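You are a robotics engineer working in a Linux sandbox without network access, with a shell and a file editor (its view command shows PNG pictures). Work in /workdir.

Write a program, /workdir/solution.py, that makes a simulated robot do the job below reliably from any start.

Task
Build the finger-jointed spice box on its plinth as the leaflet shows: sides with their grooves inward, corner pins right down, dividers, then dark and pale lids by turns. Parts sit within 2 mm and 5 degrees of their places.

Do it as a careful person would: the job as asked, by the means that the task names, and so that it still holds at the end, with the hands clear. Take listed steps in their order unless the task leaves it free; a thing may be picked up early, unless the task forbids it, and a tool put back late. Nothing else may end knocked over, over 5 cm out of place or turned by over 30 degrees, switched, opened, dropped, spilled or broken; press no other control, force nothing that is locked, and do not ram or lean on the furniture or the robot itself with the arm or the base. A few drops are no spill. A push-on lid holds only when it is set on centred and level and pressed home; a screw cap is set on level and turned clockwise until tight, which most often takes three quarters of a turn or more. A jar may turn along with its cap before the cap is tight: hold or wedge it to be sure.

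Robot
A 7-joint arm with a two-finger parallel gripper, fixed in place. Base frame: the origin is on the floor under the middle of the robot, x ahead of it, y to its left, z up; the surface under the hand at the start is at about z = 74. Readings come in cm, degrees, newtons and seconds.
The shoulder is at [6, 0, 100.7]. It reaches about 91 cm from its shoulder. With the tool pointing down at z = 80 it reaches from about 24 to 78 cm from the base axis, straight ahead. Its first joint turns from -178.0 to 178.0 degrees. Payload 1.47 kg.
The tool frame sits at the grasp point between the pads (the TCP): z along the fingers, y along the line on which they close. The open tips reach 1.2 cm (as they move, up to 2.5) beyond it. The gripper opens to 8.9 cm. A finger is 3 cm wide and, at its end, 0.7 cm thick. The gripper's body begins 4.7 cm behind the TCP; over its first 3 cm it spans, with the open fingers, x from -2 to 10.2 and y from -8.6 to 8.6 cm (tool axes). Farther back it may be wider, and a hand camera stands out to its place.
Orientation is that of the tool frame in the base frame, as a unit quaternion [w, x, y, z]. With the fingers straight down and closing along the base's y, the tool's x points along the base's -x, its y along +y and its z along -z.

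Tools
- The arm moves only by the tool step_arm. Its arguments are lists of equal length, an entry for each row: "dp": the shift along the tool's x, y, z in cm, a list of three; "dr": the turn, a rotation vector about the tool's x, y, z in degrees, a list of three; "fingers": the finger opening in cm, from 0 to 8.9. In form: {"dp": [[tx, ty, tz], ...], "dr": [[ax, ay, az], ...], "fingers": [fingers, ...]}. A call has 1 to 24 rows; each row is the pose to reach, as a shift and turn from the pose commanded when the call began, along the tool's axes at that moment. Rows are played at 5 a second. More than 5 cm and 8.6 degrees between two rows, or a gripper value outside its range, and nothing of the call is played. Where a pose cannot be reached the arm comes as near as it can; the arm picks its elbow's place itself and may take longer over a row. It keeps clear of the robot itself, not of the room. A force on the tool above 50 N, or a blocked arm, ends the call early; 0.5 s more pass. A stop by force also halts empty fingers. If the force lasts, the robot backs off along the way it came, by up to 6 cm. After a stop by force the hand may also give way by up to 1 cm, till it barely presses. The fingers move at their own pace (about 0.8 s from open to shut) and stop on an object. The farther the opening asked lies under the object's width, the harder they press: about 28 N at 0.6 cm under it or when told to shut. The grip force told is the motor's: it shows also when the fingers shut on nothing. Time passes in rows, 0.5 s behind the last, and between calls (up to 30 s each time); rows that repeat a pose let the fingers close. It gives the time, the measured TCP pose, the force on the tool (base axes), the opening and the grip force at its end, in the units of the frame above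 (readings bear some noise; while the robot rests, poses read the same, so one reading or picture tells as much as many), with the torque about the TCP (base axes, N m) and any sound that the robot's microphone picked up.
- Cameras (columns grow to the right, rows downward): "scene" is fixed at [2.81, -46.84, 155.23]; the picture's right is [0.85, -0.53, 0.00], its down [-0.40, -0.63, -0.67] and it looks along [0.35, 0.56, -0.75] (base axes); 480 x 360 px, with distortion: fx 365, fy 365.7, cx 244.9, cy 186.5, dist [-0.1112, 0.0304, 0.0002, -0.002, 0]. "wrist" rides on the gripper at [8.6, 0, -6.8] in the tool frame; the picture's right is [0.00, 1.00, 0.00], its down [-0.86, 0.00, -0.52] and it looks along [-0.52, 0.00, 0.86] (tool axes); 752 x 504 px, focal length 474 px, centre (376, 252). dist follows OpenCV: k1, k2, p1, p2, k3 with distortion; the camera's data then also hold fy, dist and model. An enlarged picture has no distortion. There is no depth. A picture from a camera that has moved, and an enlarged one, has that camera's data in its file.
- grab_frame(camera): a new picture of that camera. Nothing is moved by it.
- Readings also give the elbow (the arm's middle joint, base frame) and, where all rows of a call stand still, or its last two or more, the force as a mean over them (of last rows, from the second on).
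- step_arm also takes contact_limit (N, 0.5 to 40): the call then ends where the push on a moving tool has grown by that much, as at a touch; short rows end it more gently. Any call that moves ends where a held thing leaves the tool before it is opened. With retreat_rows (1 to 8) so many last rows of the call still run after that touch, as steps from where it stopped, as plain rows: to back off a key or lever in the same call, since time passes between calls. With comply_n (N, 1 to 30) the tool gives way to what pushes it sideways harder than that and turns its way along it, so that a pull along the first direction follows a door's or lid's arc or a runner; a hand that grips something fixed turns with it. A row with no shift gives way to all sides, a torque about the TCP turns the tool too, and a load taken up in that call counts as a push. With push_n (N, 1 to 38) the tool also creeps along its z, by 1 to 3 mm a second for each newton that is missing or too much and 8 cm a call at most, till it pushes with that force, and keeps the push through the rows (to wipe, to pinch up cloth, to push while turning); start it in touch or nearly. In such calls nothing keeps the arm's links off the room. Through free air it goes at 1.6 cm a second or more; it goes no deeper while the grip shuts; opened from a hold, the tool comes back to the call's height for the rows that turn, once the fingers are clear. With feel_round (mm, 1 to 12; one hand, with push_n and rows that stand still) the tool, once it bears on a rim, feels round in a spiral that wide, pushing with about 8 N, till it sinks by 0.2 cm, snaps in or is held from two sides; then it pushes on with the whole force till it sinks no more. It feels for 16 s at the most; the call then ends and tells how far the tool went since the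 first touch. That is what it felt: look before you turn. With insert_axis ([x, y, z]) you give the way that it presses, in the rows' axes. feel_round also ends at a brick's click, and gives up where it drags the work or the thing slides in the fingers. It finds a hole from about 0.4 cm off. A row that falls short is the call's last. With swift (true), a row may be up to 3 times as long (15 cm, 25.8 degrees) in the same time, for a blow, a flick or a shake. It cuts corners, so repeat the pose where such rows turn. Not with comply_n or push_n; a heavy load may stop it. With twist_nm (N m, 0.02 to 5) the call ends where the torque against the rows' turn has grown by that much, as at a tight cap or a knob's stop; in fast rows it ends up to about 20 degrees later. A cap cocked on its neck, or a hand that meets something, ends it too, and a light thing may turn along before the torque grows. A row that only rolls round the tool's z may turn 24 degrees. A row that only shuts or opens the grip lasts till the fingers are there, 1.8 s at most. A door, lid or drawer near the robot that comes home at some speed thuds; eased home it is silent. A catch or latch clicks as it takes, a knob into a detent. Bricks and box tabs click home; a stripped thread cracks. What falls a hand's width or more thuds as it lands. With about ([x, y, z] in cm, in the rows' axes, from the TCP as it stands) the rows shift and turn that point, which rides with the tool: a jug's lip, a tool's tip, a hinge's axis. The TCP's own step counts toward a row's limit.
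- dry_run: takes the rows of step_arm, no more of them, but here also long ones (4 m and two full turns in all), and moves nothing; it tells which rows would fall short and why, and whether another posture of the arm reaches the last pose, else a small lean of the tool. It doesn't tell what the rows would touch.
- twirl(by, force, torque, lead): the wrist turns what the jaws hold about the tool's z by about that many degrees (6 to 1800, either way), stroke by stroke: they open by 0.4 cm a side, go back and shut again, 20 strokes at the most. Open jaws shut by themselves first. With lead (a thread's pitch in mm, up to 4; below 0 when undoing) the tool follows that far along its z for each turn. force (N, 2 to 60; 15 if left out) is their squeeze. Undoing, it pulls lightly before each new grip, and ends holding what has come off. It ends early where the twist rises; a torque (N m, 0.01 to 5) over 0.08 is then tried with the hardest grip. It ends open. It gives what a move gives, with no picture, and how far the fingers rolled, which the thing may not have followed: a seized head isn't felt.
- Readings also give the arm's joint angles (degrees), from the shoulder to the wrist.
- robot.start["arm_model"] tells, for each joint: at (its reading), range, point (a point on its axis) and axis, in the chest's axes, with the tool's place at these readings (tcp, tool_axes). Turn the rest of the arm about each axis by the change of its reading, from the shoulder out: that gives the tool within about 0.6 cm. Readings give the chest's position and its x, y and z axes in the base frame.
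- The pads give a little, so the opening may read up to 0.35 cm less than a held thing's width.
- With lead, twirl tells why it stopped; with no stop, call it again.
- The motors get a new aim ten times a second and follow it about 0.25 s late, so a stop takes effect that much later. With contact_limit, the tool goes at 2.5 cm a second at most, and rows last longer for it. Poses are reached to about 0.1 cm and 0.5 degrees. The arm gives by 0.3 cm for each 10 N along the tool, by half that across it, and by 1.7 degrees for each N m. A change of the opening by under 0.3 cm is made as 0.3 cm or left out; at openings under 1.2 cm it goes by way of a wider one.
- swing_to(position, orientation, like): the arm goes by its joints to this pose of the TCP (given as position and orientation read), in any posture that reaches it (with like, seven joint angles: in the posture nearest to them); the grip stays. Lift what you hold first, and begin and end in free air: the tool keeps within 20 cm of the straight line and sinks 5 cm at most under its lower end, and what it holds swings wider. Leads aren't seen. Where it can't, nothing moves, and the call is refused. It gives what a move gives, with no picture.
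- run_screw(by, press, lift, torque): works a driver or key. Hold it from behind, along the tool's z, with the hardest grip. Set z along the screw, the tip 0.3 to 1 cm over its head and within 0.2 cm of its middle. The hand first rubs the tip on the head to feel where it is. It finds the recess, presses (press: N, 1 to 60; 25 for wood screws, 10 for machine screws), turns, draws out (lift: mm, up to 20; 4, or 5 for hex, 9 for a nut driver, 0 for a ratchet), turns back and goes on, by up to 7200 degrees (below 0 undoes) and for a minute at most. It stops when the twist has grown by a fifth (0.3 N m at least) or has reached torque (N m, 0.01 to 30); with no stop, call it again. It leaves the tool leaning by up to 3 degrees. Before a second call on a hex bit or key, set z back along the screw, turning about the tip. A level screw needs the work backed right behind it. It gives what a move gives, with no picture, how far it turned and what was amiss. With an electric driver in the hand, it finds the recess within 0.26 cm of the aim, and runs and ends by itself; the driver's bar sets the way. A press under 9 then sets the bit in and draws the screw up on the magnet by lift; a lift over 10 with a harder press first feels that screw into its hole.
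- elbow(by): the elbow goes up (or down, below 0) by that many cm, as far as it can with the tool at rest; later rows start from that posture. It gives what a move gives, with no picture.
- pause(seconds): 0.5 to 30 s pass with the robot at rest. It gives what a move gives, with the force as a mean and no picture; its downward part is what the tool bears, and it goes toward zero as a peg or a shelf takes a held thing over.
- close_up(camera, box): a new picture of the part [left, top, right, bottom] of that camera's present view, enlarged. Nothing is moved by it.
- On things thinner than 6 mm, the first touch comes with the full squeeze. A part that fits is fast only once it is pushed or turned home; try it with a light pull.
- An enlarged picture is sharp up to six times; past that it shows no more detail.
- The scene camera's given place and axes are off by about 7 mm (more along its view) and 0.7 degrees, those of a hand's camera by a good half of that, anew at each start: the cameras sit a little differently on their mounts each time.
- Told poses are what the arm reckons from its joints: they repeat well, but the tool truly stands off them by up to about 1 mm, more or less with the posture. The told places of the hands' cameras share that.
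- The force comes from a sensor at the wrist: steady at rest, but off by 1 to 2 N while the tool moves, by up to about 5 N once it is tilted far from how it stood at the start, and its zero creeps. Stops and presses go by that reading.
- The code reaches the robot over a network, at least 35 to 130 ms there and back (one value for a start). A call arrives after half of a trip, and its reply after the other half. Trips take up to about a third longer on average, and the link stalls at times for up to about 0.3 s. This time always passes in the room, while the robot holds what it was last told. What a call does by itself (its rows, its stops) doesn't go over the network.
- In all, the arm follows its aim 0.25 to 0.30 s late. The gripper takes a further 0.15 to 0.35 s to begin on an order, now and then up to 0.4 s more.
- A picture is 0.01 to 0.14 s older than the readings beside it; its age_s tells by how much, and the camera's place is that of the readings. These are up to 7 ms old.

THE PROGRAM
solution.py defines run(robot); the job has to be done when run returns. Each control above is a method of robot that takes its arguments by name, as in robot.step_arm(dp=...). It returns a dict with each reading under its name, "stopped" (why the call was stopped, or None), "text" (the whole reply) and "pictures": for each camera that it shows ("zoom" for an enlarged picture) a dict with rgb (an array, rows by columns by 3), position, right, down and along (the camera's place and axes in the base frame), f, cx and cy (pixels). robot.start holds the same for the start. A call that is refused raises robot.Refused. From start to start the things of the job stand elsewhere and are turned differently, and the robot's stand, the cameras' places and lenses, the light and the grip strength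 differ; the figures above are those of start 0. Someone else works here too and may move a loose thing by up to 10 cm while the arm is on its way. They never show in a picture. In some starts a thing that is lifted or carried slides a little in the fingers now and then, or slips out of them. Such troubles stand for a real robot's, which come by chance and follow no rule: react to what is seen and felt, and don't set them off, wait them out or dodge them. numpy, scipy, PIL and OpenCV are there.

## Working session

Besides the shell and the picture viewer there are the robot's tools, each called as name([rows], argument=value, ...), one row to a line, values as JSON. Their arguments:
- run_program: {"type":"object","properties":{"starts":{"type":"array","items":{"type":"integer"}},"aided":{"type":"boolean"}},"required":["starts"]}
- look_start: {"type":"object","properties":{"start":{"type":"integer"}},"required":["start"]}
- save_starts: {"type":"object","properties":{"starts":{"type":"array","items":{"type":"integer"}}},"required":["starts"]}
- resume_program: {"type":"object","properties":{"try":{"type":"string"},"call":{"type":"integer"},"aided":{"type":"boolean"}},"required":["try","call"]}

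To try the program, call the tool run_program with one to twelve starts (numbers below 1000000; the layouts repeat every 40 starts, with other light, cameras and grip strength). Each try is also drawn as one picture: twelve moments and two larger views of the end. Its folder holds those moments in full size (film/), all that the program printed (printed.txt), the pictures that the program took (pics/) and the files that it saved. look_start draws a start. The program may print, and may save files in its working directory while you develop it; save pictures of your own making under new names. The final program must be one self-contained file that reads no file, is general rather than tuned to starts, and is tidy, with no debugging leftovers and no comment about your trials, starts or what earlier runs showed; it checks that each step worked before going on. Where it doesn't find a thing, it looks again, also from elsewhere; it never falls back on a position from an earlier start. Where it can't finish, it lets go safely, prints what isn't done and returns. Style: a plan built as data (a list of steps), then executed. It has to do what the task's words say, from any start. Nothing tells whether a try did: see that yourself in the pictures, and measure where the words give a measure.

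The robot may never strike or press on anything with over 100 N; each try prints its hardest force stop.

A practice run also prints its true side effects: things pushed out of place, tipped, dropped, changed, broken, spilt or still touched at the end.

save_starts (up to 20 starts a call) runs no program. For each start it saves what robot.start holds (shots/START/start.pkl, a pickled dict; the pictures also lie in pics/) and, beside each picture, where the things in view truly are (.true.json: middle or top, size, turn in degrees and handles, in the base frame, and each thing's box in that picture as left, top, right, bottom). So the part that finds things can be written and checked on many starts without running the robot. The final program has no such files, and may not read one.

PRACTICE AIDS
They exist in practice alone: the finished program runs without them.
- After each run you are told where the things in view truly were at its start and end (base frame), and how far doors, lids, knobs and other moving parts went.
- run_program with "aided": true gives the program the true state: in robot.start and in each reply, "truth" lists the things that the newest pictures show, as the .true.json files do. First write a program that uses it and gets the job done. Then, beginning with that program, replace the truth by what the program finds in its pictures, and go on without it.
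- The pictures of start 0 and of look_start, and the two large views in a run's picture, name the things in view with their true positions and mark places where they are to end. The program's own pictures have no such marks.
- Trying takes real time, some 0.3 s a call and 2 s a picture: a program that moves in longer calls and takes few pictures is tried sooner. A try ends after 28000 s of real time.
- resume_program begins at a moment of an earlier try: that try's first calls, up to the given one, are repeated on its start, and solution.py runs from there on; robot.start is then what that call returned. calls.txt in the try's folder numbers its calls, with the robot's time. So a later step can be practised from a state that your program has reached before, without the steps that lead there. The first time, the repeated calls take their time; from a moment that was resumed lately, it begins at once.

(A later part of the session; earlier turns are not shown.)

```bash
cd /workdir && cat src/c_fit.py src/d_find.py
```

```text
# ---------------------------------------------------------------- fitting models to pictures

def camera_of(picture):
    axes = np.column_stack([picture[k] for k in ("right", "down", "along")])
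    return Pose(picture["position"], Rotation.from_matrix(axes).as_matrix())


class View:
    """A picture of the hand camera, with the tool's pose and opening at that moment."""

    def __init__(self, picture, tool, width, mount):
        self.rgb = picture["rgb"]
        self.smooth = cv2.GaussianBlur(self.rgb.astype(np.float32), (0, 0), 0.7)
        self.f, self.centre = picture["f"], np.array([picture["cx"], picture["cy"]]) - 0.5
        self.told, self.tool, self.mount = camera_of(picture), tool, mount
        self.hand = Body("hand", tool, hand_shape(width))
        self.truth = getattr(View, "truth", None)  #D

    @cached_property
    def materials(self):
        """For each pixel the material nearest in colour, taking the mat as the white balance."""
        colour = self.smooth + 8.0
        red, green, blue = np.moveaxis(colour, -1, 0)
        teal = (green > 1.25 * red) & (blue < 1.15 * green) & (green > 50)
        if teal.mean() < 0.03:
            return np.full(teal.shape, -1)
        expected = np.minimum((PALETTE + 8.0) * np.median(colour[teal], 0) / (PALETTE[0, 0] + 8.0), 260.0)
        weights = np.array([[1, -1, 0], [0, -1, 1], [0, 0.22, 0]], np.float32).T
        features, samples = np.log(colour) @ weights, np.log(expected.reshape(-1, 3)) @ weights
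        return (np.square(samples).sum(1) - 2 * features @ samples.T).argmin(-1) // PALETTE.shape[1]

    @property
    def camera(self):
        return self.told @ self.mount.pose

    def project(self, points):
        local = self.camera.inv(points)
        return self.centre + self.f * local[..., :2] / np.maximum(local[..., 2:], 0.1)

    def shows(self, pixels, margin=0):
        size = np.array(self.rgb.shape[1::-1])
        return ((pixels >= margin) & (pixels < size - 1 - margin)).all(-1)

    def has(self, material, points):
        """Whether the material shows at any of these points."""
        columns, rows = np.round(self.project(points)).astype(int).T
        return MATERIALS.index(material) in self.materials[rows, columns]

    def colours(self, pixels):
        grid = pixels.reshape(-1, pixels.shape[-2], 2).astype(np.float32)
        found = cv2.remap(self.smooth, grid, None, cv2.INTER_LINEAR, borderMode=cv2.BORDER_REPLICATE)
        return found.reshape(pixels.shape[:-1] + (3,))


def cast(origin, targets, bodies):
    """For rays from origin through targets: the distance to the first body hit, and its material."""
    rays = unit(targets - origin)
    nearest, material = np.full(len(rays), np.inf), np.zeros(len(rays), int)
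    for body in bodies:
        middle = body.middle - origin
        near = np.nonzero(middle @ middle - (rays @ middle) ** 2 < body.shape.size @ body.shape.size / 4)[0]
        if not len(near):
            continue
        local = rays[near] @ body.pose.R
        local[np.abs(local) < 1e-9] = 1e-9
        t = (body.shape.boxes - body.pose.inv(origin))[None] / local[:, None, None]
        enter, leave = t.min(2).max(2), t.max(2).min(2)
        enter[(enter > leave) | (enter < 0)] = np.inf
        first = enter.min(1)
        closer = first < nearest[near]
        nearest[near[closer]] = first[closer]
        material[near[closer]] = body.shape.box_material[enter.argmin(1)[closer]]
    return nearest, material


@dataclass
class Outline:
    """The edge points of a body that one view shows, and where the picture has them."""
    body: Body
    view: View
    local: np.ndarray       # in the body's frame
    normal: np.ndarray      # in the picture, away from the body
    contrast: np.ndarray    # the change of colour to expect along the normal
    weight: np.ndarray
    lengthwise: np.ndarray  # whether the edge runs along the body
    seen: np.ndarray = None
    found: np.ndarray = None

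    def pixels(self):
        return self.view.project(self.body.pose(self.local))

    def search(self, reach):
        """Looks for each edge within reach pixels along its normal."""
        steps = np.arange(-reach - 1.5, reach + 1.6, 0.5)
        start, along = self.pixels(), self.normal[:, ::-1] * (1, -1)
        lines = start[:, None] + steps[:, None] * self.normal[:, None]
        colours = sum(self.view.colours(lines + k * along[:, None]) for k in (-1, 0, 1)) / 3
        profile = np.einsum("nsc,nc->ns", colours, self.contrast)
        slope, steps = (profile[:, 3:] - profile[:, :-3]) / 1.5, steps[:-3] + 0.75
        mid = slope[:, 1:-1]
        peaks = np.where((mid >= slope[:, :-2]) & (mid > slope[:, 2:]), mid, 0)
        best = (peaks * np.exp(-0.5 * (steps[1:-1] / reach) ** 2)).argmax(1)
        rows = np.arange(len(best))
        before, top, after = (slope[rows, best + k] for k in range(3))
        shift = steps[best + 1] + 0.25 * (before - after) / np.minimum(before - 2 * top + after, -1e-6)
        self.found = peaks[rows, best] > 3.0
        self.seen = start + np.where(self.found, shift, 0)[:, None] * self.normal

    def misses(self):
        return ((self.seen - self.pixels()) * self.normal).sum(1)


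def outline(body, view, scene):
    """Works out which edges of a body show in a view, and against what."""
    e, eye = body.shape.edges, view.camera.p
    place, along, a, b = e[:, 0:3], e[:, 3:6], e[:, 6:9], e[:, 9:12]
    radius, kind, material = e[:, 12:13], e[:, 13], e[:, 14].astype(int)
    ray = unit(place - body.pose.inv(eye))
    face_a, face_b = -(ray * a).sum(1), -(ray * b).sum(1)
    crease = (face_a > 0) & (face_b > 0) & (kind != FLANK)
    up = body.pose.R[2]
    top_a, top_b = (a @ up > 0.7) & (face_a > 0.2), (b @ up > 0.7) & (face_b > 0.2)
    keep = np.where(crease | (kind == HOLE), top_a | top_b, (face_a > 0) | (face_b > 0)) | (kind == FLANK)
    out = unit(np.cross(along, ray))
    away = np.where(crease[:, None], np.where(top_a[:, None], b, a), a + b)
    out[(kind != FLANK) & ((out * away).sum(1) < 0)] *= -1
    inset = np.where(((out * a).sum(1) < (out * b).sum(1))[:, None], a, b)
    inset = np.where(crease[:, None], (a + b) / 2, inset)
    local = np.where((kind == FLANK)[:, None], place + radius * out, place - radius * inset)
    keep &= np.linalg.norm(np.cross(along, ray), axis=1) > 0.25
    keep &= view.shows(view.project(body.pose(local)), 4)
    local, out, along, kind, material, crease = (v[keep] for v in (local, out, along, kind, material, crease))

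    points, out = body.pose(local), out @ body.pose.R.T
    depth = np.linalg.norm(points - eye, axis=1)
    others = [other for other in scene if other is not body] + [view.hand]
    gap = out * (0.04 + 2.5 * depth[:, None] / view.f)
    behind, backdrop = cast(eye, points + gap, others + [body])
    hidden = cast(eye, points + 0.3 * gap, [body])[0] < depth - 0.6
    for probe in (points + gap, points - gap):
        hidden |= cast(eye, probe, others)[0] < depth - 0.25
    alike = crease | (kind == HOLE) | (backdrop == material)
    on_top = (top_a | top_b)[keep] & (kind != FLANK)
    contrast, shadow = PALETTE[backdrop, 0] - PALETTE[material, 1 - on_top], unit(PALETTE[backdrop, 0])
    darkening = (unit(contrast) * shadow).sum(1)
    by_hue = (backdrop == 0) & (darkening > 0) & (material != DARK)     # else a shadow would pass for the edge
    contrast = unit(contrast) - shadow * (darkening * by_hue)[:, None]
    contrast[alike] = -1
    contrast[~alike & np.isinf(behind) & (unit(points - eye)[:, 2] > -0.4)] = 1        # the room is lighter than a shaded face
    weight = np.where(kind == HOLE, 1.0, np.where(alike, on_top * np.where(crease, 0.3, 0.8), 1.0))
    pixels = view.project(points)
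    tangent = unit(view.project(points + 0.01 * along @ body.pose.R.T) - pixels)
    normal = tangent[:, ::-1] * (1, -1)
    normal[((view.project(points + 0.01 * out) - pixels) * normal).sum(1) < 0] *= -1
    lengthwise = np.abs(along[:, body.shape.size.argmax()]) > 0.99
    use = ~hidden & (weight > 0) & ~(crease & (material == DARK))
    return Outline(body, view, local[use], normal[use], unit(contrast[use]), weight[use], lengthwise[use])


def jacobian(line, frame):
    """How far the outline's points move along their normals as frame shifts and turns about itself."""
    camera, points = line.view.camera, line.body.pose(line.local)
    c = camera.inv(points)
    slope = np.column_stack([line.normal, -(line.normal * c[:, :2]).sum(1) / c[:, 2]]) * line.view.f / c[:, 2:]
    slope = slope @ camera.R.T @ frame.R
    return np.hstack([slope, np.radians(np.cross(frame.inv(points), slope))])


def fit(free, views, scene=(), reaches=(8, 5, 3, 2)):
    """Moves the free bodies till their edges lie on those in the views.

    free maps a body (or the camera's mount) to how far it may be off along and about its own axes.
    Returns, for each body, the share of its edges that the pictures confirm.
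    """
    bodies = list(free)
    shown = list(dict.fromkeys(b for body in bodies for b in [body] + body.riders if len(b.shape.boxes)))
    scene = list(dict.fromkeys(shown + list(scene)))
    priors = [body.pose for body in bodies]
    stiffness = np.concatenate([1 / np.maximum(free[body], 1e-4) ** 2 for body in bodies])
    for reach in reaches:
        lines = [outline(body, view, scene) for body in shown if len(body.shape.edges) for view in views]
        lines = [line for line in lines if len(line.local)]
        for line in lines:
            line.search(reach)
        for scale in (reach / 2, reach / 3, reach / 4):
            strayed = np.concatenate([np.concatenate(b.pose.offset_from(p)) for b, p in zip(bodies, priors)])
            matrix, pull = np.diag(stiffness), -stiffness * strayed
            for line in lines:
                miss, rows = line.misses(), np.zeros((len(line.local), len(stiffness)))
                for k, body in enumerate(bodies):
                    if line.body is body or line.body in body.riders:
                        rows[:, 6 * k:6 * k + 6] = jacobian(line, body.pose)
                    elif body.kind == "mount":
                        rows[:, 6 * k:6 * k + 6] = -jacobian(line, line.view.camera)
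                weight = line.weight * line.found / (1 + (miss / scale) ** 2) ** 2
                matrix += rows.T @ (rows * weight[:, None])
                pull += rows.T @ (weight * miss)
            for body, step in zip(bodies, np.linalg.solve(matrix, pull).reshape(-1, 6)):
                body.put(body.pose @ Pose(step[:3], turn(step[3:])))
    return {body: confirmed([line for line in lines if line.body is body]) for body in shown}


def confirmed(lines):
    """The share of a body's edges that were found in place; edges along it and across it count alike."""
    if not lines:
        return 0.0
    weight = np.concatenate([line.weight for line in lines])
    lengthwise = np.concatenate([line.lengthwise for line in lines])
    good = weight * np.concatenate([line.found & (np.abs(line.misses()) < 1.5) for line in lines])
    groups = [(good[group].sum(), weight[group].sum()) for group in (lengthwise, ~lengthwise)]
    return sum(g / max(w, 5.0) for g, w in groups) / max(sum(min(w / 5.0, 1.0) for _, w in groups), 1.0)


def refit(part, frame, freedom, views, scene, reaches=(14, 8, 5, 3, 2), starts=(Pose(),)):
    """Fits a part that moves with frame, from several starts in that frame. Returns the best support and pose."""
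    results = []
    for start in starts:
        copy = Body(part.kind, part.pose)
        carrier = Body("frame", frame, Shape(), riders=[copy])
        carrier.put(frame @ start)
        results.append((fit({carrier: freedom}, views, [b for b in scene if b is not part], reaches)[copy], copy.pose))
    return max(results, key=lambda result: result[0])


def swung(pin, pads, view):
    """The pose of a pin that may have swung between the pads. It mirrors the room, so its round end is looked for."""
    leans = np.arange(-14, 14, 0.2)
    poses = [pads @ Pose(R=turn((0, lean, 0))) @ pads.inv @ pin for lean in leans]
    ends = np.array([pose((0, 0, 0.45)) for pose in poses])
    pixels, radii = view.project(ends), SHANK * view.f / view.camera.inv(ends)[:, 2]
    angles = np.radians(heading(pixels[-1] - pixels[0]) + np.linspace(-50, 50, 15))
    arc = np.column_stack([np.cos(angles), np.sin(angles)])
    inner, outer = (np.log(view.colours(pixels[:, None] + (radii + aside)[:, None, None] * arc) + 20) for aside in (-1.2, 1.2))
    steps = np.linalg.norm(outer - inner, axis=2)
    passed = np.maximum.accumulate(steps[:, 6:9].mean(1))           # what lies beyond an edge is not the pin
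    scores = np.sqrt(steps[5:]).mean(1) ** 2 - 1.5 * passed[:-5]
    best = 5 + scores.argmax()
    log("  lean", leans[best], scores.max())  #D
    return poses[best] if abs(leans[best]) > 1.3 and scores.max() > 0.12 else pin


def fit_mount(mount, target, views):
    """Fits the camera's mount and a level target together, starting from what each view tells by itself."""
    freedom, starts = (1, 1, 1, 0, 0, 2), [Pose((x, y, 0)) for x in (-1, 0, 1) for y in (-1, 0, 1)]
    places = [refit(target, target.pose, freedom, [view], [], starts=starts)[1].p for view in views]
    rows = np.vstack([np.hstack([np.eye(3), -view.camera.R]) for view in views] + [0.2 * np.eye(6)[3:]])
    place, shift = np.linalg.lstsq(rows, np.concatenate(places + [np.zeros(3)]), rcond=None)[0].reshape(2, 3)
    target.pose, mount.pose = Pose(place, target.pose.R), mount.pose @ Pose(shift)
    return fit({target: freedom, mount: (0.3, 0.3, 0.4, 0.4, 0.4, 0.4)}, views, (), (12, 8, 5, 3, 2, 2))[target]


# ---------------------------------------------------------------- finding things from scratch

CELL, MAP_CELLS = 0.25, 340
PROOF = {"pin": 0.35}           # the share of its edges that a thing must show, where it is not the usual one


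def spot(view, z, patches, turns, count):
    """The best places on the level z for a pattern of (material, length, width, weight, y) patches."""
    camera = view.camera
    middle = camera.p + camera.R[:, 2] * (z - camera.p[2]) / min(camera.R[2, 2], -0.5)
    ticks = (np.arange(MAP_CELLS) - MAP_CELLS // 2) * CELL
    grid = middle * (1, 1, 0) + np.stack(np.broadcast_arrays(ticks, ticks[:, None], z), -1)
    pixels = np.clip(view.project(grid), -9, 9999).astype(np.float32)
    maps = {material: cv2.remap((view.materials == MATERIALS.index(material)).astype(np.float32),
                                pixels, None, cv2.INTER_LINEAR) for material, *_ in patches}
    half = math.ceil(max(math.hypot(p[1], p[2] + 2 * abs(p[4])) for p in patches) / 2 / CELL) + 1
    span = np.arange(-half, half + 1) * CELL
    scores = np.zeros((len(turns), MAP_CELLS, MAP_CELLS), np.float32)
    for score, yaw in zip(scores, np.radians(turns)):
        u = span * math.cos(yaw) + span[:, None] * math.sin(yaw)
        v = span[:, None] * math.cos(yaw) - span * math.sin(yaw)
        for name, seen in maps.items():
            kernel = np.zeros(u.shape, np.float32)
            for material, length, width, weight, y in patches:
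                if material == name:
                    inside = np.clip(0.5 + np.minimum(length / 2 - np.abs(u), width / 2 - np.abs(v - y)) / CELL, 0, 1)
                    kernel += weight * inside / inside.sum()
            score += cv2.filter2D(seen, -1, kernel, borderType=cv2.BORDER_CONSTANT)
    best = scores.max(0)
    rows, columns = np.nonzero((best == ndimage.maximum_filter(best, 9)) & (best > 0.35))
    order = np.argsort(-best[rows, columns])[:count]
    return [Pose.flat(*grid[r, c], turns[scores[:, r, c].argmax()]) for r, c in zip(rows[order], columns[order])]


def face(material, length, width, rim=1.5):
    """The pattern of a rectangle of one material that ends where it should."""
    share = length * width / ((length + 2 * rim) * (width + 2 * rim))
    return [(material, length, width, 1 / (1 - share), 0), (material, length + 2 * rim, width + 2 * rim, -1 / (1 - share), 0)]


@dataclass
class Look:
    """One way in which a thing shows from above."""
    patches: list
    top: float              # the height of the pattern over the bench
    below: Pose             # the thing's frame, from the middle of the pattern
    turn_step: float
    stand: str              # what it stands in or on


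def upright(material, length, width, height, foot, turn_step, stand="mat"):
    return Look(face(material, length, width), foot + height, Pose((0, 0, -height)), turn_step, stand)


LOOKS = {
    "plinth": [upright("walnut", 25.5, 14.4, 0.0, LEDGE, 3)],
    "long side": [upright("pine", LENGTH, WALL, HEIGHT, 0.4, 2, "rack")],
    "short side": [upright("pine", 12.4, WALL, HEIGHT, 0.4, 3, "rack")],
    "long divider": [upright("beech", 22.1, PLY, 4.7, 0.4, 1.5, "rack")],
    "cross divider": [upright("beech", 11.0, PLY, 5.5, 0.4, 3, "small rack")],
    "pin": [upright("brass", 1.0, 1.0, PIN_LENGTH, 0.6, 180, "pin block")],
    "dark lid": [upright("walnut", 10.8, 5.4, LID_TOP, 0.0, 4)],
    "pale lid": [upright("pine", 10.8, 5.4, LID_TOP, 0.0, 4)],
}
LEAFLET_FOOT = [("pine", 42.0, 1.2, 3.0, -1.0), ("pine", 50.0, 1.2, -3.0, -1.0), ("mat", 42.0, 2.0, 0.5, 1.5)]


def sightings(kind, view, bench, known, count):
    """Up to count things of this kind that the view shows whole, apart from the known ones."""
    found, eye = [], view.camera.p
    for look in LOOKS[kind]:
        for pose in spot(view, bench + look.top, look.patches, np.arange(0, 180, look.turn_step), 16):
            if len(found) == count:
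                break
            probes = pose([(x, y, 0) for x in (-0.7, 0, 0.7) for y in (-0.8, -0.4, 0, 0.4, 0.8)])
            if cast(eye, probes, list(known) + found)[0].min() < np.linalg.norm(pose.p - eye) + 1.5:
                continue
            tries = {}
            for aside in (0.0, -0.6, 0.6):
                body = Body(kind, pose @ Pose((0, aside, 0)) @ look.below)
                body.stand = Body(look.stand, body.pose)
                body.riders = [body.stand]
                tries[body] = fit({body: (1, 1, 0.1 if known else 1, 0, 0, 3)}, [view], known, (9, 5, 3, 2))[body]
                body.riders = []
            body = max(tries, key=tries.get)
            corners = body.pose(body.shape.corners * (0.85, 0.85, 1))
            whole = view.shows(view.project(corners)).all() and (not known or np.isinf(cast(eye, corners, [view.hand])[0]).all())
            if whole and tries[body] > PROOF.get(kind, 0.78):
                found.append(body)
    return found


def face_grooves(side, view):
    """Turns the model of a side about if its grooves, which show as dark notches, are on the other face."""
    grooves = CROSSINGS if side.kind == "long side" else (0.0,)
    pixels = view.project(side.pose([[(x, y, HEIGHT) for x in grooves] for y in (0.5, -0.5)]))
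    front, back = view.colours(pixels).sum(2)[:, view.shows(pixels).all(0)]
    if front.sum() > back.sum():
        side.pose = side.pose @ Pose.flat(0, 0, 0, 180)


# ---------------------------------------------------------------- finding a part in any attitude

ANY_WAY, LEVEL = (0.5, 0.5, 0.5, 5, 5, 5), (0.5, 0.5, 0.5, 0, 0, 5)
WARM = [MATERIALS.index(material) for material in ("walnut", "pine", "beech", "brass")]
SQUARE = Rotation.create_group("O")         # the attitudes in which a box stands level


class Clues:
    """Where a view shows a material that no known body accounts for (1), and where it does not (-1)."""
    COARSE = 4

    def __init__(self, view, material, scene):
        self.view, (height, width) = view, view.materials.shape
        pixels = np.mgrid[1.5:height:self.COARSE, 1.5:width:self.COARSE][::-1].transpose(1, 2, 0)
        targets = self.point(pixels.reshape(-1, 2), 1.0)
        depth, known = (v.reshape(pixels.shape[:2]) for v in cast(view.camera.p, targets, scene + [view.hand]))
        printed = cast(view.camera.p, targets, [b for b in scene if b.kind in ("leaflet", "robot")])[0]
        unclear = ndimage.binary_dilation((known == material) | np.isfinite(printed).reshape(known.shape))
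        wooden = ndimage.binary_dilation(np.isin(known, WARM))
        self.depth, unclear, wooden = (v.repeat(self.COARSE, 0).repeat(self.COARSE, 1)[:height, :width] for v in (depth, unclear, wooden))
        cases = [unclear, view.materials == material, ~np.isin(view.materials, WARM), wooden]
        self.sign = np.select(cases, [0, 1, -1, -0.3], 0.7).astype(np.float32)

    def point(self, pixels, depth):
        rays = np.column_stack([(pixels - self.view.centre) / self.view.f, np.ones(len(pixels))])
        return self.view.camera(rays * depth)

    def patches(self, z, least):
        """The places on the level z of the patches that are bigger than least, the biggest first."""
        mask = cv2.morphologyEx((self.sign == 1).astype(np.uint8), cv2.MORPH_OPEN, np.ones((3, 3)))
        _, _, stats, middles = cv2.connectedComponentsWithStats(mask)
        eye, areas = self.view.camera.p, stats[1:, cv2.CC_STAT_AREA]
        rays = self.point(middles[1:], 1.0) - eye
        places = eye + rays * (z - eye[2]) / rays[:, 2:]
        return [places[k] for k in np.argsort(-areas) if areas[k] * ((eye[2] - z) / self.view.f) ** 2 > least]

    def agreement(self, points, normals, areas):
        """For each row of surface points, the area that shows on the material less the area that shows off it."""
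        rays = points - self.view.camera.p.astype(np.float32)
        distance = np.linalg.norm(rays, axis=-1)
        pixels = self.view.project(points)
        u, v = np.moveaxis(np.clip(pixels + 0.5, 0, np.array(self.sign.shape[::-1]) - 1).astype(int), -1, 0)
        sign = np.where(self.view.shows(pixels) & (distance < self.depth[v, u] + 0.7), self.sign[v, u], -0.1)
        return (sign * np.maximum(-(rays * normals).sum(-1) / distance, 0)) @ areas


def skin(shape, count=120):
    """Points spread at random over a shape's surface, from its middle, with their normals and areas."""
    chance, sizes = np.random.default_rng(0), shape.boxes[:, 1] - shape.boxes[:, 0]
    faces = sizes.prod(1, keepdims=True) / sizes
    box, axis = np.divmod(chance.choice(faces.size, 20 * count, p=faces.ravel() / faces.sum()), 3)
    share, side = chance.random((len(box), 3)), chance.integers(2, size=len(box))
    share[np.arange(len(box)), axis] = side
    points, normals = shape.boxes[box, 0] + share * sizes[box], np.eye(3)[axis] * (2 * side[:, None] - 1)
    outer = np.nonzero(~shape.contains(points + 0.01 * normals))[0]
    area = 2 * faces.sum() * len(outer) / len(box)
    return points[outer[:count]] - shape.middle, normals[outer[:count]], np.full(count, area / count)


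def rough_pose(shape, clues, line, seed):
    """The pose near a line at which a shape best fills the patches that the views show."""
    chance, (points, normals, areas) = np.random.default_rng(seed), skin(shape)
    middles = np.linspace(*line, 8000) + chance.normal(size=(8000, 3)) * np.minimum(shape.size.max() / 8, 2.5)
    turns = Rotation.random(len(middles), random_state=seed)
    if seed % 2:
        turns = Rotation.from_rotvec(np.outer(chance.random(len(turns)), np.pi * UP)) * SQUARE[chance.integers(24, size=len(turns))]
    for spread in np.geomspace(1.0, 0.06, 14):
        axes = turns.as_matrix().transpose(0, 2, 1)
        placed, facing = middles[:, None] + points @ axes, normals @ axes
        order = np.argsort(-sum(clue.agreement(placed, facing, areas) for clue in clues))
        parents = np.tile(order[:40], 15)
        noise = chance.normal(size=(len(parents), 6)) * spread * chance.random((len(parents), 1))
        noise[:40] = 0
        middles = middles[parents] + 1.2 * noise[:, :3]
        turns = turns[parents] * Rotation.from_rotvec(noise[:, 3:] * np.where(shape.size < shape.size.max(), 0.25, 0.7))
    return Pose(middles[0] - turns[0].apply(shape.middle), turns[0].as_matrix())


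def exact_poses(kind, pose, views, scene):
    """Fits a part's edges from a rough pose, each way up. Yields the support and the pose."""
    for flip in np.vstack([np.zeros(3), 180 * np.eye(3)]):
        trial = Body(kind, pose @ Pose(R=turn(flip)).about(SHAPES[kind].middle))
        yield refit(trial, Pose(trial.middle), ANY_WAY, views, scene, (12, 8, 5, 3, 2))


def identify(kind, views, scene, bench, line, likely):
    """The part of this kind that the views show near a line, or at the likely pose; None if they show none."""
    shape = SHAPES[kind]
    alike = [bench] + [body for body in scene if body.shape.box_material[0] == shape.box_material[0]]
    clues = [Clues(view, shape.box_material[0], scene) for view in views]
    guesses = [rough_pose(shape, clues, line, seed) for seed in range(4)] + ([likely] if likely else [])
    points, normals, areas = skin(shape, 400)

    def merit(result):
        support, pose = result
        placed = pose(points + shape.middle)
        filled = sum(clue.agreement(placed, normals @ pose.R.T, areas) for clue in clues) / (len(clues) * areas.sum() / 4)
        afloat = min(abs(clearance(placed, scene + [bench])), 1.0)
        return support + filled / 2 - 0.15 * afloat - 2 * (clearance(placed, alike) < -0.4)

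    results = [result for guess in guesses for result in exact_poses(kind, guess, views, scene)]
    log("  identify", [(round(float(r[0]), 2), round(float(merit(r) - r[0]), 2)) for r in (max(results[k:k + 4], key=merit) for k in range(0, len(results), 4))])  #D
    support, pose = max(results, key=merit)
    if support < 0.6 or merit((support, pose)) < 0.7:
        return None
    if kind.endswith("side") and likely and pose.R[:, 0] @ likely.R[:, 0] < 0:      # it looks the same upside down
        pose = pose @ Pose(R=turn((0, 180, 0))).about(shape.middle)
    if kind == "pin":
        pose = max((pose @ Pose.flat(0, 0, 0, spin) for spin in range(0, 360, 3)), key=lambda twin: twin.R[2, 0])
    axis = np.abs(pose.R[2]).argmax()
    upward = pose.R[:, axis] * np.sign(pose.R[2, axis])
    if upward[2] > 0.99:
        level = Body(kind, Pose(R=Rotation.align_vectors(UP, upward)[0].as_matrix()).about(pose(shape.corners).mean(0)) @ pose)
        level_support, level_pose = refit(level, Pose(level.middle), LEVEL, views, scene, (8, 5, 3, 2))
        log("  level", support, level_support, np.degrees(np.arccos(min(upward[2], 1))))  #D
        if level_support > support - (0.2 if kind == "pin" and axis == 2 else 0.03):
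            pose = level_pose
    return Body(kind, pose)
```

```bash
cd /workdir && cat src/e_arm.py src/f_grasp.py
```

```text
# ---------------------------------------------------------------- the arm

SHOULDER = np.array([6.0, 0.0, 100.7])
WRIST_BACK, WRIST_ASIDE, ARM_SPAN = 24.7, 7.6, 64.9
DOWN = np.diag([-1.0, 1.0, -1.0])
WIDE_OPEN = 8.9
GIVE = np.array([0.015, 0.015, 0.03])       # cm for each newton along the tool's axes
PLUMB = -31.0                               # the lean at which the hand camera looks straight down


class Trouble(Exception):
    """Something did not go as it should; the step is taken up again."""


class OutOfReach(Trouble):
    """The arm has run out of reach in the posture that it is in."""


def pointing(yaw, lean=0.0):
    """The tool's axes when the camera looks along yaw; a lean below zero lifts the camera."""
    return turn((0, 0, yaw)) @ turn((0, -lean, 0)) @ DOWN


def bearing(pose):
    """The hand's yaw from the arm's direction. The last joint has its stop near 0 and 360."""
    return (heading(pose.R[:, 1]) - 90 - heading(pose.p - SHOULDER)) % 360


def spare_reach(pose):
    axis = pose.R[:, 2]
    wrist = pose.p - WRIST_BACK * axis - SHOULDER
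    return ARM_SPAN - math.hypot(wrist @ axis, np.linalg.norm(np.cross(wrist, axis)) - WRIST_ASIDE)


def within_reach(pose, spare):
    """The pose, drawn in toward the robot as far as need be."""
    inward = 0.25 * unit((SHOULDER - pose.p) * (1, 1, 0))
    return next((near for near in (pose.shifted(k * inward) for k in range(200)) if spare_reach(near) > spare), pose)


def path(start, end, stride):
    """Poses along a straight line; the hand turns the way that keeps the last joint off its stop."""
    def state(pose):
        level = turn((0, 0, 90 - heading(pose.R[:, 1]))) @ pose.R @ DOWN
        return np.concatenate([pose.p, [bearing(pose)], rotvec(level)])

    first, last = state(start), state(end)
    for count in itertools.count(max(1, math.ceil(np.linalg.norm(end.p - start.p) / stride))):
        poses = [Pose(s[:3], turn((0, 0, s[3] + heading(s[:3] - SHOULDER))) @ turn(s[4:]) @ DOWN)
                 for s in np.linspace(first, last, count + 1)]
        if all(np.trace(a.R.T @ b.R) > 1 + 2 * math.cos(math.radians(8)) for a, b in zip(poses, poses[1:])):
            return poses[1:]


class Arm:
    """Moves the tool in the base frame, and keeps track of the pose that is commanded."""

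    def __init__(self, robot):
        self.robot, self.state = robot, robot.start
        self.aim, self.opening = self.tool, WIDE_OPEN
        self.mount, self.seats = Body("mount", Pose(), Shape()), []

    @property
    def tool(self):
        w, x, y, z = self.state["orientation"]
        return Pose(self.state["position"], Rotation.from_quat((x, y, z, w)).as_matrix())

    @property
    def width(self):
        return self.state["width"]

    @property
    def force(self):
        return np.array(self.state["contact_force"])

    def play(self, poses, **options):
        """Runs through the poses. Returns whether a touch ended it early."""
        for first in range(0, len(poses), 24):
            rows, before = poses[first:first + 24], self.force
            shifts, turns = zip(*(pose.offset_from(self.aim) for pose in rows))
            try:
                self.state = self.robot.step_arm(dp=np.array(shifts).tolist(), dr=np.array(turns).tolist(),
                                                 fingers=[min(self.opening, WIDE_OPEN)] * len(rows), **options)
            except self.robot.Refused as refusal:
                raise Trouble(str(refusal)) from refusal
            if "heard" in self.state["text"]: log("  SOUND", self.state["text"].split("heard")[1][:40].replace("\n", " "))  #D
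            if self.state["stopped"]: log("  STOP", self.state["stopped"][:40], self.force, self.width)  #D
            if "as much as was asked" in (self.state["stopped"] or ""):
                way, tool = unit(rows[-1].p - self.aim.p), self.tool
                pushed = tool.p - tool.R @ (GIVE * (tool.R.T @ (self.force - before)))
                on_line = self.aim.p + way * ((pushed - self.aim.p) @ way)
                self.aim = Pose(on_line if math.dist(on_line, pushed) < 0.1 else pushed, self.aim.R)      # it may have given way
                return True
            if self.state["stopped"] or "out of reach" in self.state["text"]:
                self.aim = self.tool
                raise Trouble(self.state["stopped"]) if self.state["stopped"] else OutOfReach("a pose was out of reach")
            self.aim = rows[-1]
        return False

    def route(self, stops, stride):
        """The poses on the way through the stops, ending with a short rest."""
        poses = [self.aim]
        for stop in stops:
            poses += path(poses[-1], stop, stride)
        return poses[1:] + poses[-1:] * 2

    def move(self, *stops, stride=4.5):
        self.play(self.route(stops, stride))

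    def wait(self, seconds):
        self.state = self.robot.pause(seconds=seconds)

    def feel(self, goal, stride, limit=5.0):
        """Goes straight toward goal. Returns whether it touched something on the way."""
        return self.play(path(self.aim, goal, stride), contact_limit=limit)

    def grip(self, opening):
        self.opening = opening
        self.play([self.aim])

    def swing(self, pose):
        """Goes to pose in the posture with the elbow up if it can, which also renews the commanded pose."""
        x, y, z, w = Rotation.from_matrix(pose.R).as_quat()
        like = [heading(pose.p - SHOULDER), 0, 0, 110, 0, 70, 180 - bearing(pose)]
        with suppress(self.robot.Refused):
            self.state = self.robot.swing_to(position=pose.p.tolist(), orientation=[w, x, y, z], like=like)
            self.aim = self.tool if self.state["stopped"] else pose
            log("  swing", self.state["joint angles"], self.state["stopped"], (self.tool.p - pose.p))  #D
        self.move(pose)

    def look(self):
        """A view from the hand camera, whose told place is steadier than the tool's own reading."""
        reply = self.robot.grab_frame(camera="wrist")
        View.truth = reply.get("truth")  #D
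        picture = reply["pictures"]["wrist"]
        self.seats.append(self.tool.inv @ camera_of(picture))
        return View(picture, camera_of(picture) @ self.seat.inv, self.width, self.mount)

    @property
    def seat(self):
        """The camera's told place on the tool."""
        return Pose(np.mean([s.p for s in self.seats], 0), Rotation.from_matrix([s.R for s in self.seats]).mean().as_matrix())


# ---------------------------------------------------------------- grasps

FINGER = 3.0                # how wide a finger is
PAD = np.mgrid[-1.5:1.5:31j, 0:1, -3:0:31j].reshape(3, -1).T        # points on a pad, from the middle of its end
PLAY = 1.2                  # how much wider than a part the fingers open
STAND_OFF = 4.0             # how far from a grasp the last look is taken
HOPELESS = 100.0            # the cost of what cannot be done


@cache
def hand_points(width):
    """Points on the hand's body and on its fingers, in the tool's frame."""
    blocks = ((4.0, 13.0 + width / 2, (-7.7, -2.5)), (7.6, 11.0, (-15.0, -5.5)), ((-6.5, -3.8), 5.0, (-13.0, -7.5)),
              ((6.8, 10.6), 4.0, (-9.0, -4.7)), (11.0, 11.0, (-30.0, -15.0)))
    fingers = hand_shape(width).boxes[:4]
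    tips = np.vstack([surface(box, 0.2) for box in fingers[:2]])
    return (np.vstack([surface(block(*ranges), 2.5) for ranges in blocks]),
            np.vstack([surface(box, 0.7) for box in fingers] + [tips[tips[:, 2] == tips[:, 2].max()]]))


@dataclass
class Grasp:
    pose: Pose              # the tool, in the part's frame
    width: float
    cost: float

    def effort(self, pose, obstacles, lift=12.0):
        """How awkward this grasp is on a part at that pose: for tilt, reach, the last joint and room."""
        tool = pose @ self.pose
        tilt, roll = math.degrees(math.acos(-tool.R[2, 2] * 0.9999)), abs(math.degrees(math.asin(tool.R[2, 1] * 0.9999)))
        joint = 180 - abs(bearing(tool) - 180)
        if tilt > 66 or roll > 48 or joint < 10:
            return HOPELESS
        raised = tool.shifted(lift * UP)
        reach = min(spare_reach(tool), spare_reach(raised))
        if reach < 0.5:
            return HOPELESS
        body, fingers = hand_points(self.width + PLAY)
        room = min(clearance(np.vstack([tool(body), raised(body)]), obstacles), 2.5 + 12 * clearance(tool(fingers) + 0.1 * UP, obstacles))
        if room < 0.3:
            return HOPELESS
        return (5 * max(3 - reach, 0) + max(60 - joint, 0) ** 2 / 150 + (180 - joint) / 200
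                + 3 * max(2.5 - room, 0) ** 2 + (tilt / 30) ** 2 + (roll / 15) ** 2)


@dataclass
class Ridge:
    """A stretch of a part that the fingers can straddle. Its frame has x along it and z out of the part."""
    frame: Pose
    width: float            # between the pads
    depth: float            # how far down over it the fingers go
    half: float = 0.0       # how far along it they may sit

    def grasps(self, shape, leans, turns, shares):
        for lean, yaw, shift in itertools.product(leans, turns, {self.half * share for share in shares}):
            axes = pointing(yaw, lean)
            pad = (PAD + finger_tip(self.width) * UP) @ axes.T
            level = pad[:, 2].min() + self.depth
            x, y, _ = pad[pad[:, 2] < level].mean(0)
            pose = self.frame @ Pose((shift - x, -y, -level), axes)
            if clearance(pose(hand_points(self.width)[0]), [Body("part", Pose(), shape)]) > 0:
                yield Grasp(pose, self.width, abs(lean) / 10 + abs(shift) / 1.5 + 3 * (self.depth < 1))


def board_ridges(length, thickness, height):
    """A board's top edge and foot edge, and its two faces."""
    def frame(roll, out):
        return Pose(UP * height / 2, turn((roll, 0, 0))) @ Pose(UP * out)

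    half, depths = length / 2 - 2.5, {thickness - 0.04, min(thickness - 0.04, 0.75)}
    return ([Ridge(frame(roll, height / 2), thickness, 2.4, half) for roll in (0, 180)]
            + [Ridge(frame(roll, thickness / 2), height, depth, half) for roll in (90, -90) for depth in depths])


@dataclass
class Handling:
    """How a kind of part is held and put in."""
    ridges: list            # it is put in by the first one
    turns: tuple            # the ways that the hand may stand to that one
    twins: list             # the turns about its middle that leave it looking the same
    entry: float            # how far over its seat it may first touch
    guides: tuple = ()      # the kinds of part that its two ends are lined up with
    touch: float = 3.5      # the force that tells that it has missed the way in
    probes: int = 1         # in how many steps it enters; that force is read at rest after each
    home: float = 1.3       # from this far over its seat it is let go and pressed home
    lowest: float = -1.2    # how far the fingers may take it
    pressed: float = -0.8   # how far they may press it; a load on a lid would wedge the sides apart
    freedom: tuple = ()     # what the camera can tell of how it lies in the fingers
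    slips: tuple = tuple(Pose(-drop * UP) for drop in np.arange(0.2, 1.7, 0.1))     # how it may have moved in them


def side_handling(length, guides):
    return Handling(board_ridges(length - 2 * JOINT_DEPTH, WALL, HEIGHT), (0, 180), [(0, 0, 0)], HEIGHT, guides,
                    freedom=(0.04, 0.05, 0.04, 0.05, 0.2, 0.1))


def divider_handling(length, height, guides, **depths):
    return Handling(board_ridges(length, PLY, height), (0, 180), HALF_TURN, HEIGHT - FLOOR, guides, 1.2, 7, **depths)


LONG, SHORT = ("long side",), ("short side",)
HALF_TURN = [(0, 0, 0), (0, 0, 180)]
PIN_RIDGES = [Ridge(Pose(UP * PIN_LENGTH), 1.1, 1.3), Ridge(Pose((0.55, 0, 7.7), turn((0, 90, 0))), 1.1, 1.02),
              Ridge(Pose((SHANK, 0, 3.3), turn((0, 90, 0))), 2 * SHANK, 0.55, 1.8)]
PIN = Handling(PIN_RIDGES, (0,), [(0, 0, a) for a in range(0, 360, 30)], PIN_LENGTH - PIN_HEAD, LONG + SHORT, 12.0, lowest=0.15,
               freedom=(0, 0, 0.04, 0, 0, 0), slips=tuple(Pose(rise * UP) for rise in np.arange(-0.6, 3.3, 0.15)))
LID_RIDGES = [Ridge(Pose(UP * KNOB_TOP), 2 * KNOB, 1.65), Ridge(Pose(R=turn((180, 0, 0))), 5.4, 1.4, 3.0)]
LID = Handling(LID_RIDGES, tuple(range(0, 360, 15)), HALF_TURN, LID_TOP, 2 * LONG, home=0.35, lowest=0.1, pressed=0.1,
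               freedom=(0.04, 0.05, 0.04, 0.05, 0.2, 3))
HANDLING = {
    "long side": side_handling(LENGTH, ()),
    "short side": side_handling(WIDTH, 2 * LONG),
    "pin": PIN,
    "long divider": divider_handling(22.1, 4.7, 2 * SHORT),
    "cross divider": divider_handling(11.0, 5.5, 2 * LONG, home=2.1, lowest=1.85),
    "dark lid": LID,
    "pale lid": LID,
}


@dataclass
class Move:
    cost: float
    part: Body
    pose: Pose              # the part's pose, or the twin of it that the grasp is meant for
    grasp: Grasp
    goal: Pose              # a seat in the plinth's frame if the move is final, else a rest
    final: bool


def twins(kind, pose):
    return [pose @ Pose(R=turn(twin)).about(SHAPES[kind].middle) for twin in HANDLING[kind].twins]


@cache
def seating_grasps(kind):
    handling = HANDLING[kind]
    return list(handling.ridges[0].grasps(SHAPES[kind], range(0, -51, -10), handling.turns, (0, -0.32, 0.32, -0.64, 0.64)))


@cache
def all_grasps(kind):
    return [grasp for ridge in HANDLING[kind].ridges
            for grasp in ridge.grasps(SHAPES[kind], range(-60, 61, 15), (0, 180), (-1, -1 / 3, 1 / 3, 1))]      # clear of slots and grooves


def laid_flat(kind, stand):
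    """The poses in which a board can lie on a rack, to be taken from another direction."""
    shape = SHAPES[kind]
    middle = UP * (stand.shape.corners[:, 2].max() + shape.size[1] / 2)
    return [stand.pose @ Pose(middle, turn((0, 0, yaw)) @ turn((roll, 0, 0))) @ Pose(-shape.middle)
            for yaw in range(0, 360, 45) for roll in (90, -90)]


def on_end(kind, stand):
    """The poses in which a part can stand on one end in a slot, to be taken by another face."""
    shape, poses = SHAPES[kind], []
    roll, middle = (90, (0, 0, LID_TOP / 2)) if kind.endswith("lid") else (0, shape.middle)
    spare = (stand.shape.size[0] - 2.2) / 2 - 3.5
    for end, yaw, x in itertools.product((-90, 90), (0, 180), (-spare, 0, spare)):
        axes = turn((0, 0, yaw)) @ turn((0, end, 0)) @ turn((roll, 0, 0))
        poses.append(stand.pose @ Pose((x, 0, shape.size[0] / 2), axes) @ Pose(-np.array(middle)))
    return poses
```

```bash
cd /workdir && cat src/g_survey.py
```

```text
# ---------------------------------------------------------------- the plan

@dataclass(eq=False)
class Step:
    name: str
    kind: str
    seat: Pose              # in the plinth's frame: x to the robot's left, y toward the robot
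    method: str             # the method of Builder that puts the part there
    squared: bool = False   # whether the sides have to stand square before it


PLAN = [
    Step("far long side", "long side", Pose.flat(0, -CORNER[1], 0, 0), "slide_in"),
    Step("near long side", "long side", Pose.flat(0, CORNER[1], 0, 180), "slide_in"),
    Step("left short side", "short side", Pose.flat(CORNER[0], 0, 0, 90), "slide_in"),
    Step("right short side", "short side", Pose.flat(-CORNER[0], 0, 0, -90), "slide_in"),
    *(Step(f"corner pin {n}", "pin", Pose.flat(x, y, HEIGHT + PIN_HEAD - PIN_LENGTH), "lower_in", squared=True)
      for n, (x, y) in enumerate(CORNERS, 1)),
    Step("long divider", "long divider", Pose.flat(0, 0, FLOOR), "lower_in"),
    *(Step(f"cross divider {n}", "cross divider", Pose.flat(x, 0, FLOOR, 90), "lower_in")
      for n, x in enumerate((0.0, BAY, -BAY), 1)),
    *(Step(f"{kind} on bay {n}", kind, Pose.flat((2.5 - n) * BAY, 0, HEIGHT - LID_PLUG, 90), "lower_in")
      for n, kind in enumerate(("dark lid", "pale lid") * 2, 1)),
]


# ---------------------------------------------------------------- knowing where things are

OVERVIEW, CLOSE = 48.0, 30.0        # how far off the camera is to search and to measure
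HEADROOM = 2.0                      # how high things are carried over others
SEARCH_PLACES = [(34, 0), (-28, 4), (-28, -12), (-20, 12), (34, 8), (-38, -18), (0, 4), (24, -10), (-42, 4), (44, -4)]


class Survey:
    """What is known of the workplace, and the looking that keeps it true."""

    def __init__(self, robot):
        self.arm = Arm(robot)
        self.bench = 74.0
        self.plinth = None                  # its riders are the parts in the box
        self.home = self.datum = None       # the plinth's pose, and what that reads as from straight above
        self.fixtures = [Body("robot", Pose(SHOULDER))]
        self.stands = {kind: [] for kind in HANDLING}
        self.loose = []                     # the parts that are waiting, where they were seen
        self.lost = []                      # the parts that have to be found again, where they are likeliest
        self.part = self.hold = None        # the part in hand, and its pose in the tool's frame

    @property
    def scene(self):
        stands = [stand for each in self.stands.values() for stand in each if stand.kind != "mat"]
        return [self.plinth] + self.plinth.riders + self.fixtures + stands + self.loose

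    def obstacles(self, but=None):
        return [body for body in self.scene if body is not but] + [Body("bench", Pose(self.bench * UP))]

    # ------------------------------------------------------------ moving about

    def raised(self, tool):
        """The tool's pose, lifted till the hand and what it holds are over all parts."""
        tops = [body.pose(body.shape.corners)[:, 2].max() for body in self.loose + self.lost + self.plinth.riders]
        points = np.vstack(hand_points(WIDE_OPEN / 2) + ((self.hold(self.part.shape.corners),) if self.part else ()))
        lift = max(tops + [self.bench + 9.5]) + HEADROOM - tool(points)[:, 2].min()
        return within_reach(tool.shifted(UP * max(lift, 0)), 0.5)

    def rise(self):
        pose = self.raised(self.arm.aim)
        if pose.p[2] > self.arm.aim.p[2] + 0.1:
            self.arm.move(pose, stride=3.0)

    def travel(self, goal):
        """Goes to the nearest free pose over goal, passing in front of the leaflet."""
        def in_front(pose):
            return [pose.shifted(-self.home.R[:, 1] * y) for y in [self.home.inv(pose.p)[1]] if y < -2]

        def go():
            self.rise()
            end = self.raised(goal)
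            self.arm.play([self.raised(pose) for pose in self.arm.route([*in_front(self.arm.aim), *in_front(end), end], 4.2)])

        try:
            go()
        except OutOfReach:
            self.unwind()
            go()

    def unwind(self):
        """Draws the hand up and in, and swings the arm back into its usual posture."""
        arm = self.arm
        log("  UNWIND", arm.state["joint angles"])  #D
        with suppress(OutOfReach):
            arm.move(arm.aim.shifted(8 * (UP + unit(SHOULDER - arm.aim.p))))
        upright = Pose(arm.aim.p, pointing(heading(SHOULDER - arm.aim.p)))
        arm.swing(within_reach(self.raised(upright).shifted(6 * UP), 3))

    def viewpoint(self, at, distance, yaw, lean=PLUMB):
        """The tool pose from which the camera looks at a point."""
        seat, axes = self.arm.seat, pointing(yaw, lean)
        return Pose(at - axes @ (seat.p + distance * seat.R[:, 2]), axes)

    def overview(self, at, yaw):
        arm = self.arm
        arm.opening = WIDE_OPEN
        with suppress(OutOfReach):
            arm.move(within_reach(arm.aim.shifted(UP * max(self.bench + OVERVIEW - 11 - arm.aim.p[2], 0)), 2))
        arm.swing(within_reach(self.viewpoint((at[0], at[1], self.bench), OVERVIEW, yaw), 3))
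        return arm.look()

    def view_from_above(self):
        """A view of the box that is always taken in the same posture."""
        pose = self.viewpoint(self.home((0, 2.8, HEIGHT)), 25, self.home.yaw + 90)
        self.arm.opening = WIDE_OPEN
        self.travel(pose)
        self.arm.swing(pose)
        return self.arm.look()

    def views_around(self, at):
        """Three views of a point, from directions that are as far apart as the room allows."""
        poses = [self.viewpoint(at, CLOSE, yaw, lean) for yaw in range(0, 360, 20) for lean in (0, -15, -45, -60)]
        hand, obstacles = Grasp(Pose(), WIDE_OPEN - PLAY, 0), self.obstacles()
        costs = np.array([hand.effort(pose, obstacles, 0) for pose in poses])
        ways, chosen = np.array([pose.R @ self.arm.seat.R[:, 2] for pose in poses]), [-UP]
        views = []
        for _ in range(3):
            best = np.argmax(np.linalg.norm(ways[:, None] - chosen, axis=2).min(1) - costs / 40)
            if costs[best] < HOPELESS:
                chosen.append(ways[best])
                with suppress(OutOfReach):
                    self.travel(poses[best])
                    self.arm.swing(self.arm.aim)
                views.append(self.arm.look())
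        return views

    # ------------------------------------------------------------ the plinth and the leaflet

    def find_plinth(self):
        self.arm.look()
        for azimuth in (35, 0, 70, -35, 105, -70):
            view = self.overview(SHOULDER + turn((0, 0, azimuth)) @ (46, 0, 0), azimuth + 180)
            for hint in spot(view, self.bench + LEDGE, LOOKS["plinth"][0].patches, np.arange(0, 180, 6), 1):
                view = self.overview(hint.p, heading(SHOULDER - hint.p))
                for plinth in sightings("plinth", view, self.bench, [], 1):
                    plinth.pose = plinth.pose @ Pose.flat(0, 0, 0, 180 * (plinth.pose.inv(SHOULDER)[1] < 0))
                    self.plinth = plinth
                    return view
        raise Trouble("the plinth is nowhere to be seen")

    def find_leaflet(self):
        plinth = self.plinth.pose
        for aside in (0, 12, -12):
            view = self.overview(plinth((aside, -12, 0)), plinth.yaw + 90)
            for pose in spot(view, self.bench, LEAFLET_FOOT, plinth.yaw + np.arange(-24, 25, 2), 1):
                self.fixtures[1:] = [Body("leaflet", pose)]
                return view
        raise Trouble("the leaflet is nowhere to be seen")

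    def calibrate(self):
        """Measures the plinth from all round, and with it how the camera truly sits on the hand."""
        for farther in (0, 3, 6):
            self.arm.mount.pose = Pose()
            views = [self.find_plinth(), self.find_leaflet()]
            plinth = self.plinth.pose
            for yaw, lean, distance in ((90, PLUMB, 26), (0, 0, 26), (180, 0, 26), (180, PLUMB, 26), (90, -5, 24)):
                self.arm.move(within_reach(self.viewpoint(plinth.p, distance + farther, plinth.yaw + yaw, lean), 0.5))
                views.append(self.arm.look())
            support = fit_mount(self.arm.mount, self.plinth, views)
            log("calibrated", ps(self.plinth.pose), ps(self.arm.mount.pose), support)  #D
            if support > 0.8:
                break
        else:
            raise Trouble("the plinth could not be measured")
        self.home, self.bench = self.plinth.pose, self.plinth.pose.p[2] - LEDGE
        fit({self.plinth: (0.2, 0.2, 0.2, 0, 0, 0.3)}, [self.view_from_above()], (), (5, 3, 2, 2))
        self.datum = self.plinth.pose

    # ------------------------------------------------------------ the parts

    def wanted(self):
        """How many parts of each kind are yet to be found."""
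        return Counter(step.kind for step in PLAN) - Counter(body.kind for body in self.loose + self.plinth.riders)

    def search(self, kinds):
        """Looks over the bench till all parts of these kinds are found: first as they stand, then in any attitude."""
        for thorough, (x, y) in itertools.product((False, True), SEARCH_PLACES):
            if not any(self.wanted()[kind] for kind in kinds):
                break
            view = self.overview(self.home((x, y, 0)), self.home.yaw + 90)
            keep(view, "search", [], self.scene)  #D
            for kind, count in self.wanted().items():
                if thorough:
                    self.examine(kind, view, view.camera.p)
                    continue
                for part in sightings(kind, view, self.bench, self.scene, count):
                    if kind.endswith("side"):
                        face_grooves(part, view)
                    self.loose.append(part)
                    self.stands[kind].append(part.stand)
                    log("found", part.kind, part.pose.p, round(part.pose.yaw, 1))  #D

    def find_again(self, part):
        """Looks for a part round the place where it was last. It is forgotten if it is not there."""
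        for aside in ((0, 0, 0), (8, 8, 0), (-8, 8, 0)):
            at = part.middle + self.home.R @ aside
            if self.examine(part.kind, self.overview(at, heading(SHOULDER - at)), part.middle, part.pose):
                break
        self.lost.remove(part)

    def examine(self, kind, top, near, likely=None):
        """Looks all round the patches of a part's colour in the view top, till one proves to be the part."""
        shape = SHAPES[kind]
        material, least = shape.box_material[0], 0.3 if kind == "pin" else 2.0
        clue = Clues(top, material, self.scene)
        lines = list(zip(clue.patches(self.bench, least), clue.patches(self.bench + 9, least)))
        lines = sorted(lines, key=lambda line: np.linalg.norm(line[0] - near))[:2]
        if likely:
            lines.insert(bool(lines and np.linalg.norm((lines[0][0] - near)[:2]) < 12), (near - 2 * UP, near + 6 * UP))
        for low, high in lines:
            at = 0.75 * low + 0.25 * high
            views = [top] + self.views_around(at + UP * max(near[2] - at[2], 0) * bool(likely))
            keep_all(views, "examine", kind, (low, high), likely, self)  #D
            part = identify(kind, views, self.scene, Body("bench", Pose(self.bench * UP)), (low, high), likely)
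            if part:
                log("found again", kind, ps(part.pose))  #D
                self.loose.append(part)
                return True
        return False

    def sight(self, part, views, reaches):
        """Measures a loose part anew. Returns whether it is still there."""
        support, pose = refit(part, Pose(part.middle), (0.3, 0.3, 0.1, 0.3, 0.3, 1), views, self.scene, reaches)
        log("  sight", round(support, 2), *pose.offset_from(part.pose))  #D
        if support > PROOF.get(part.kind, 0.65):
            part.pose = pose
        keep(views[-1], "sight", [part], self.scene)  #D
        return part.pose is pose

    def lose(self, part):
        for group in (self.loose, self.plinth.riders):
            if part in group:
                group.remove(part)
        self.lost.append(part)
```

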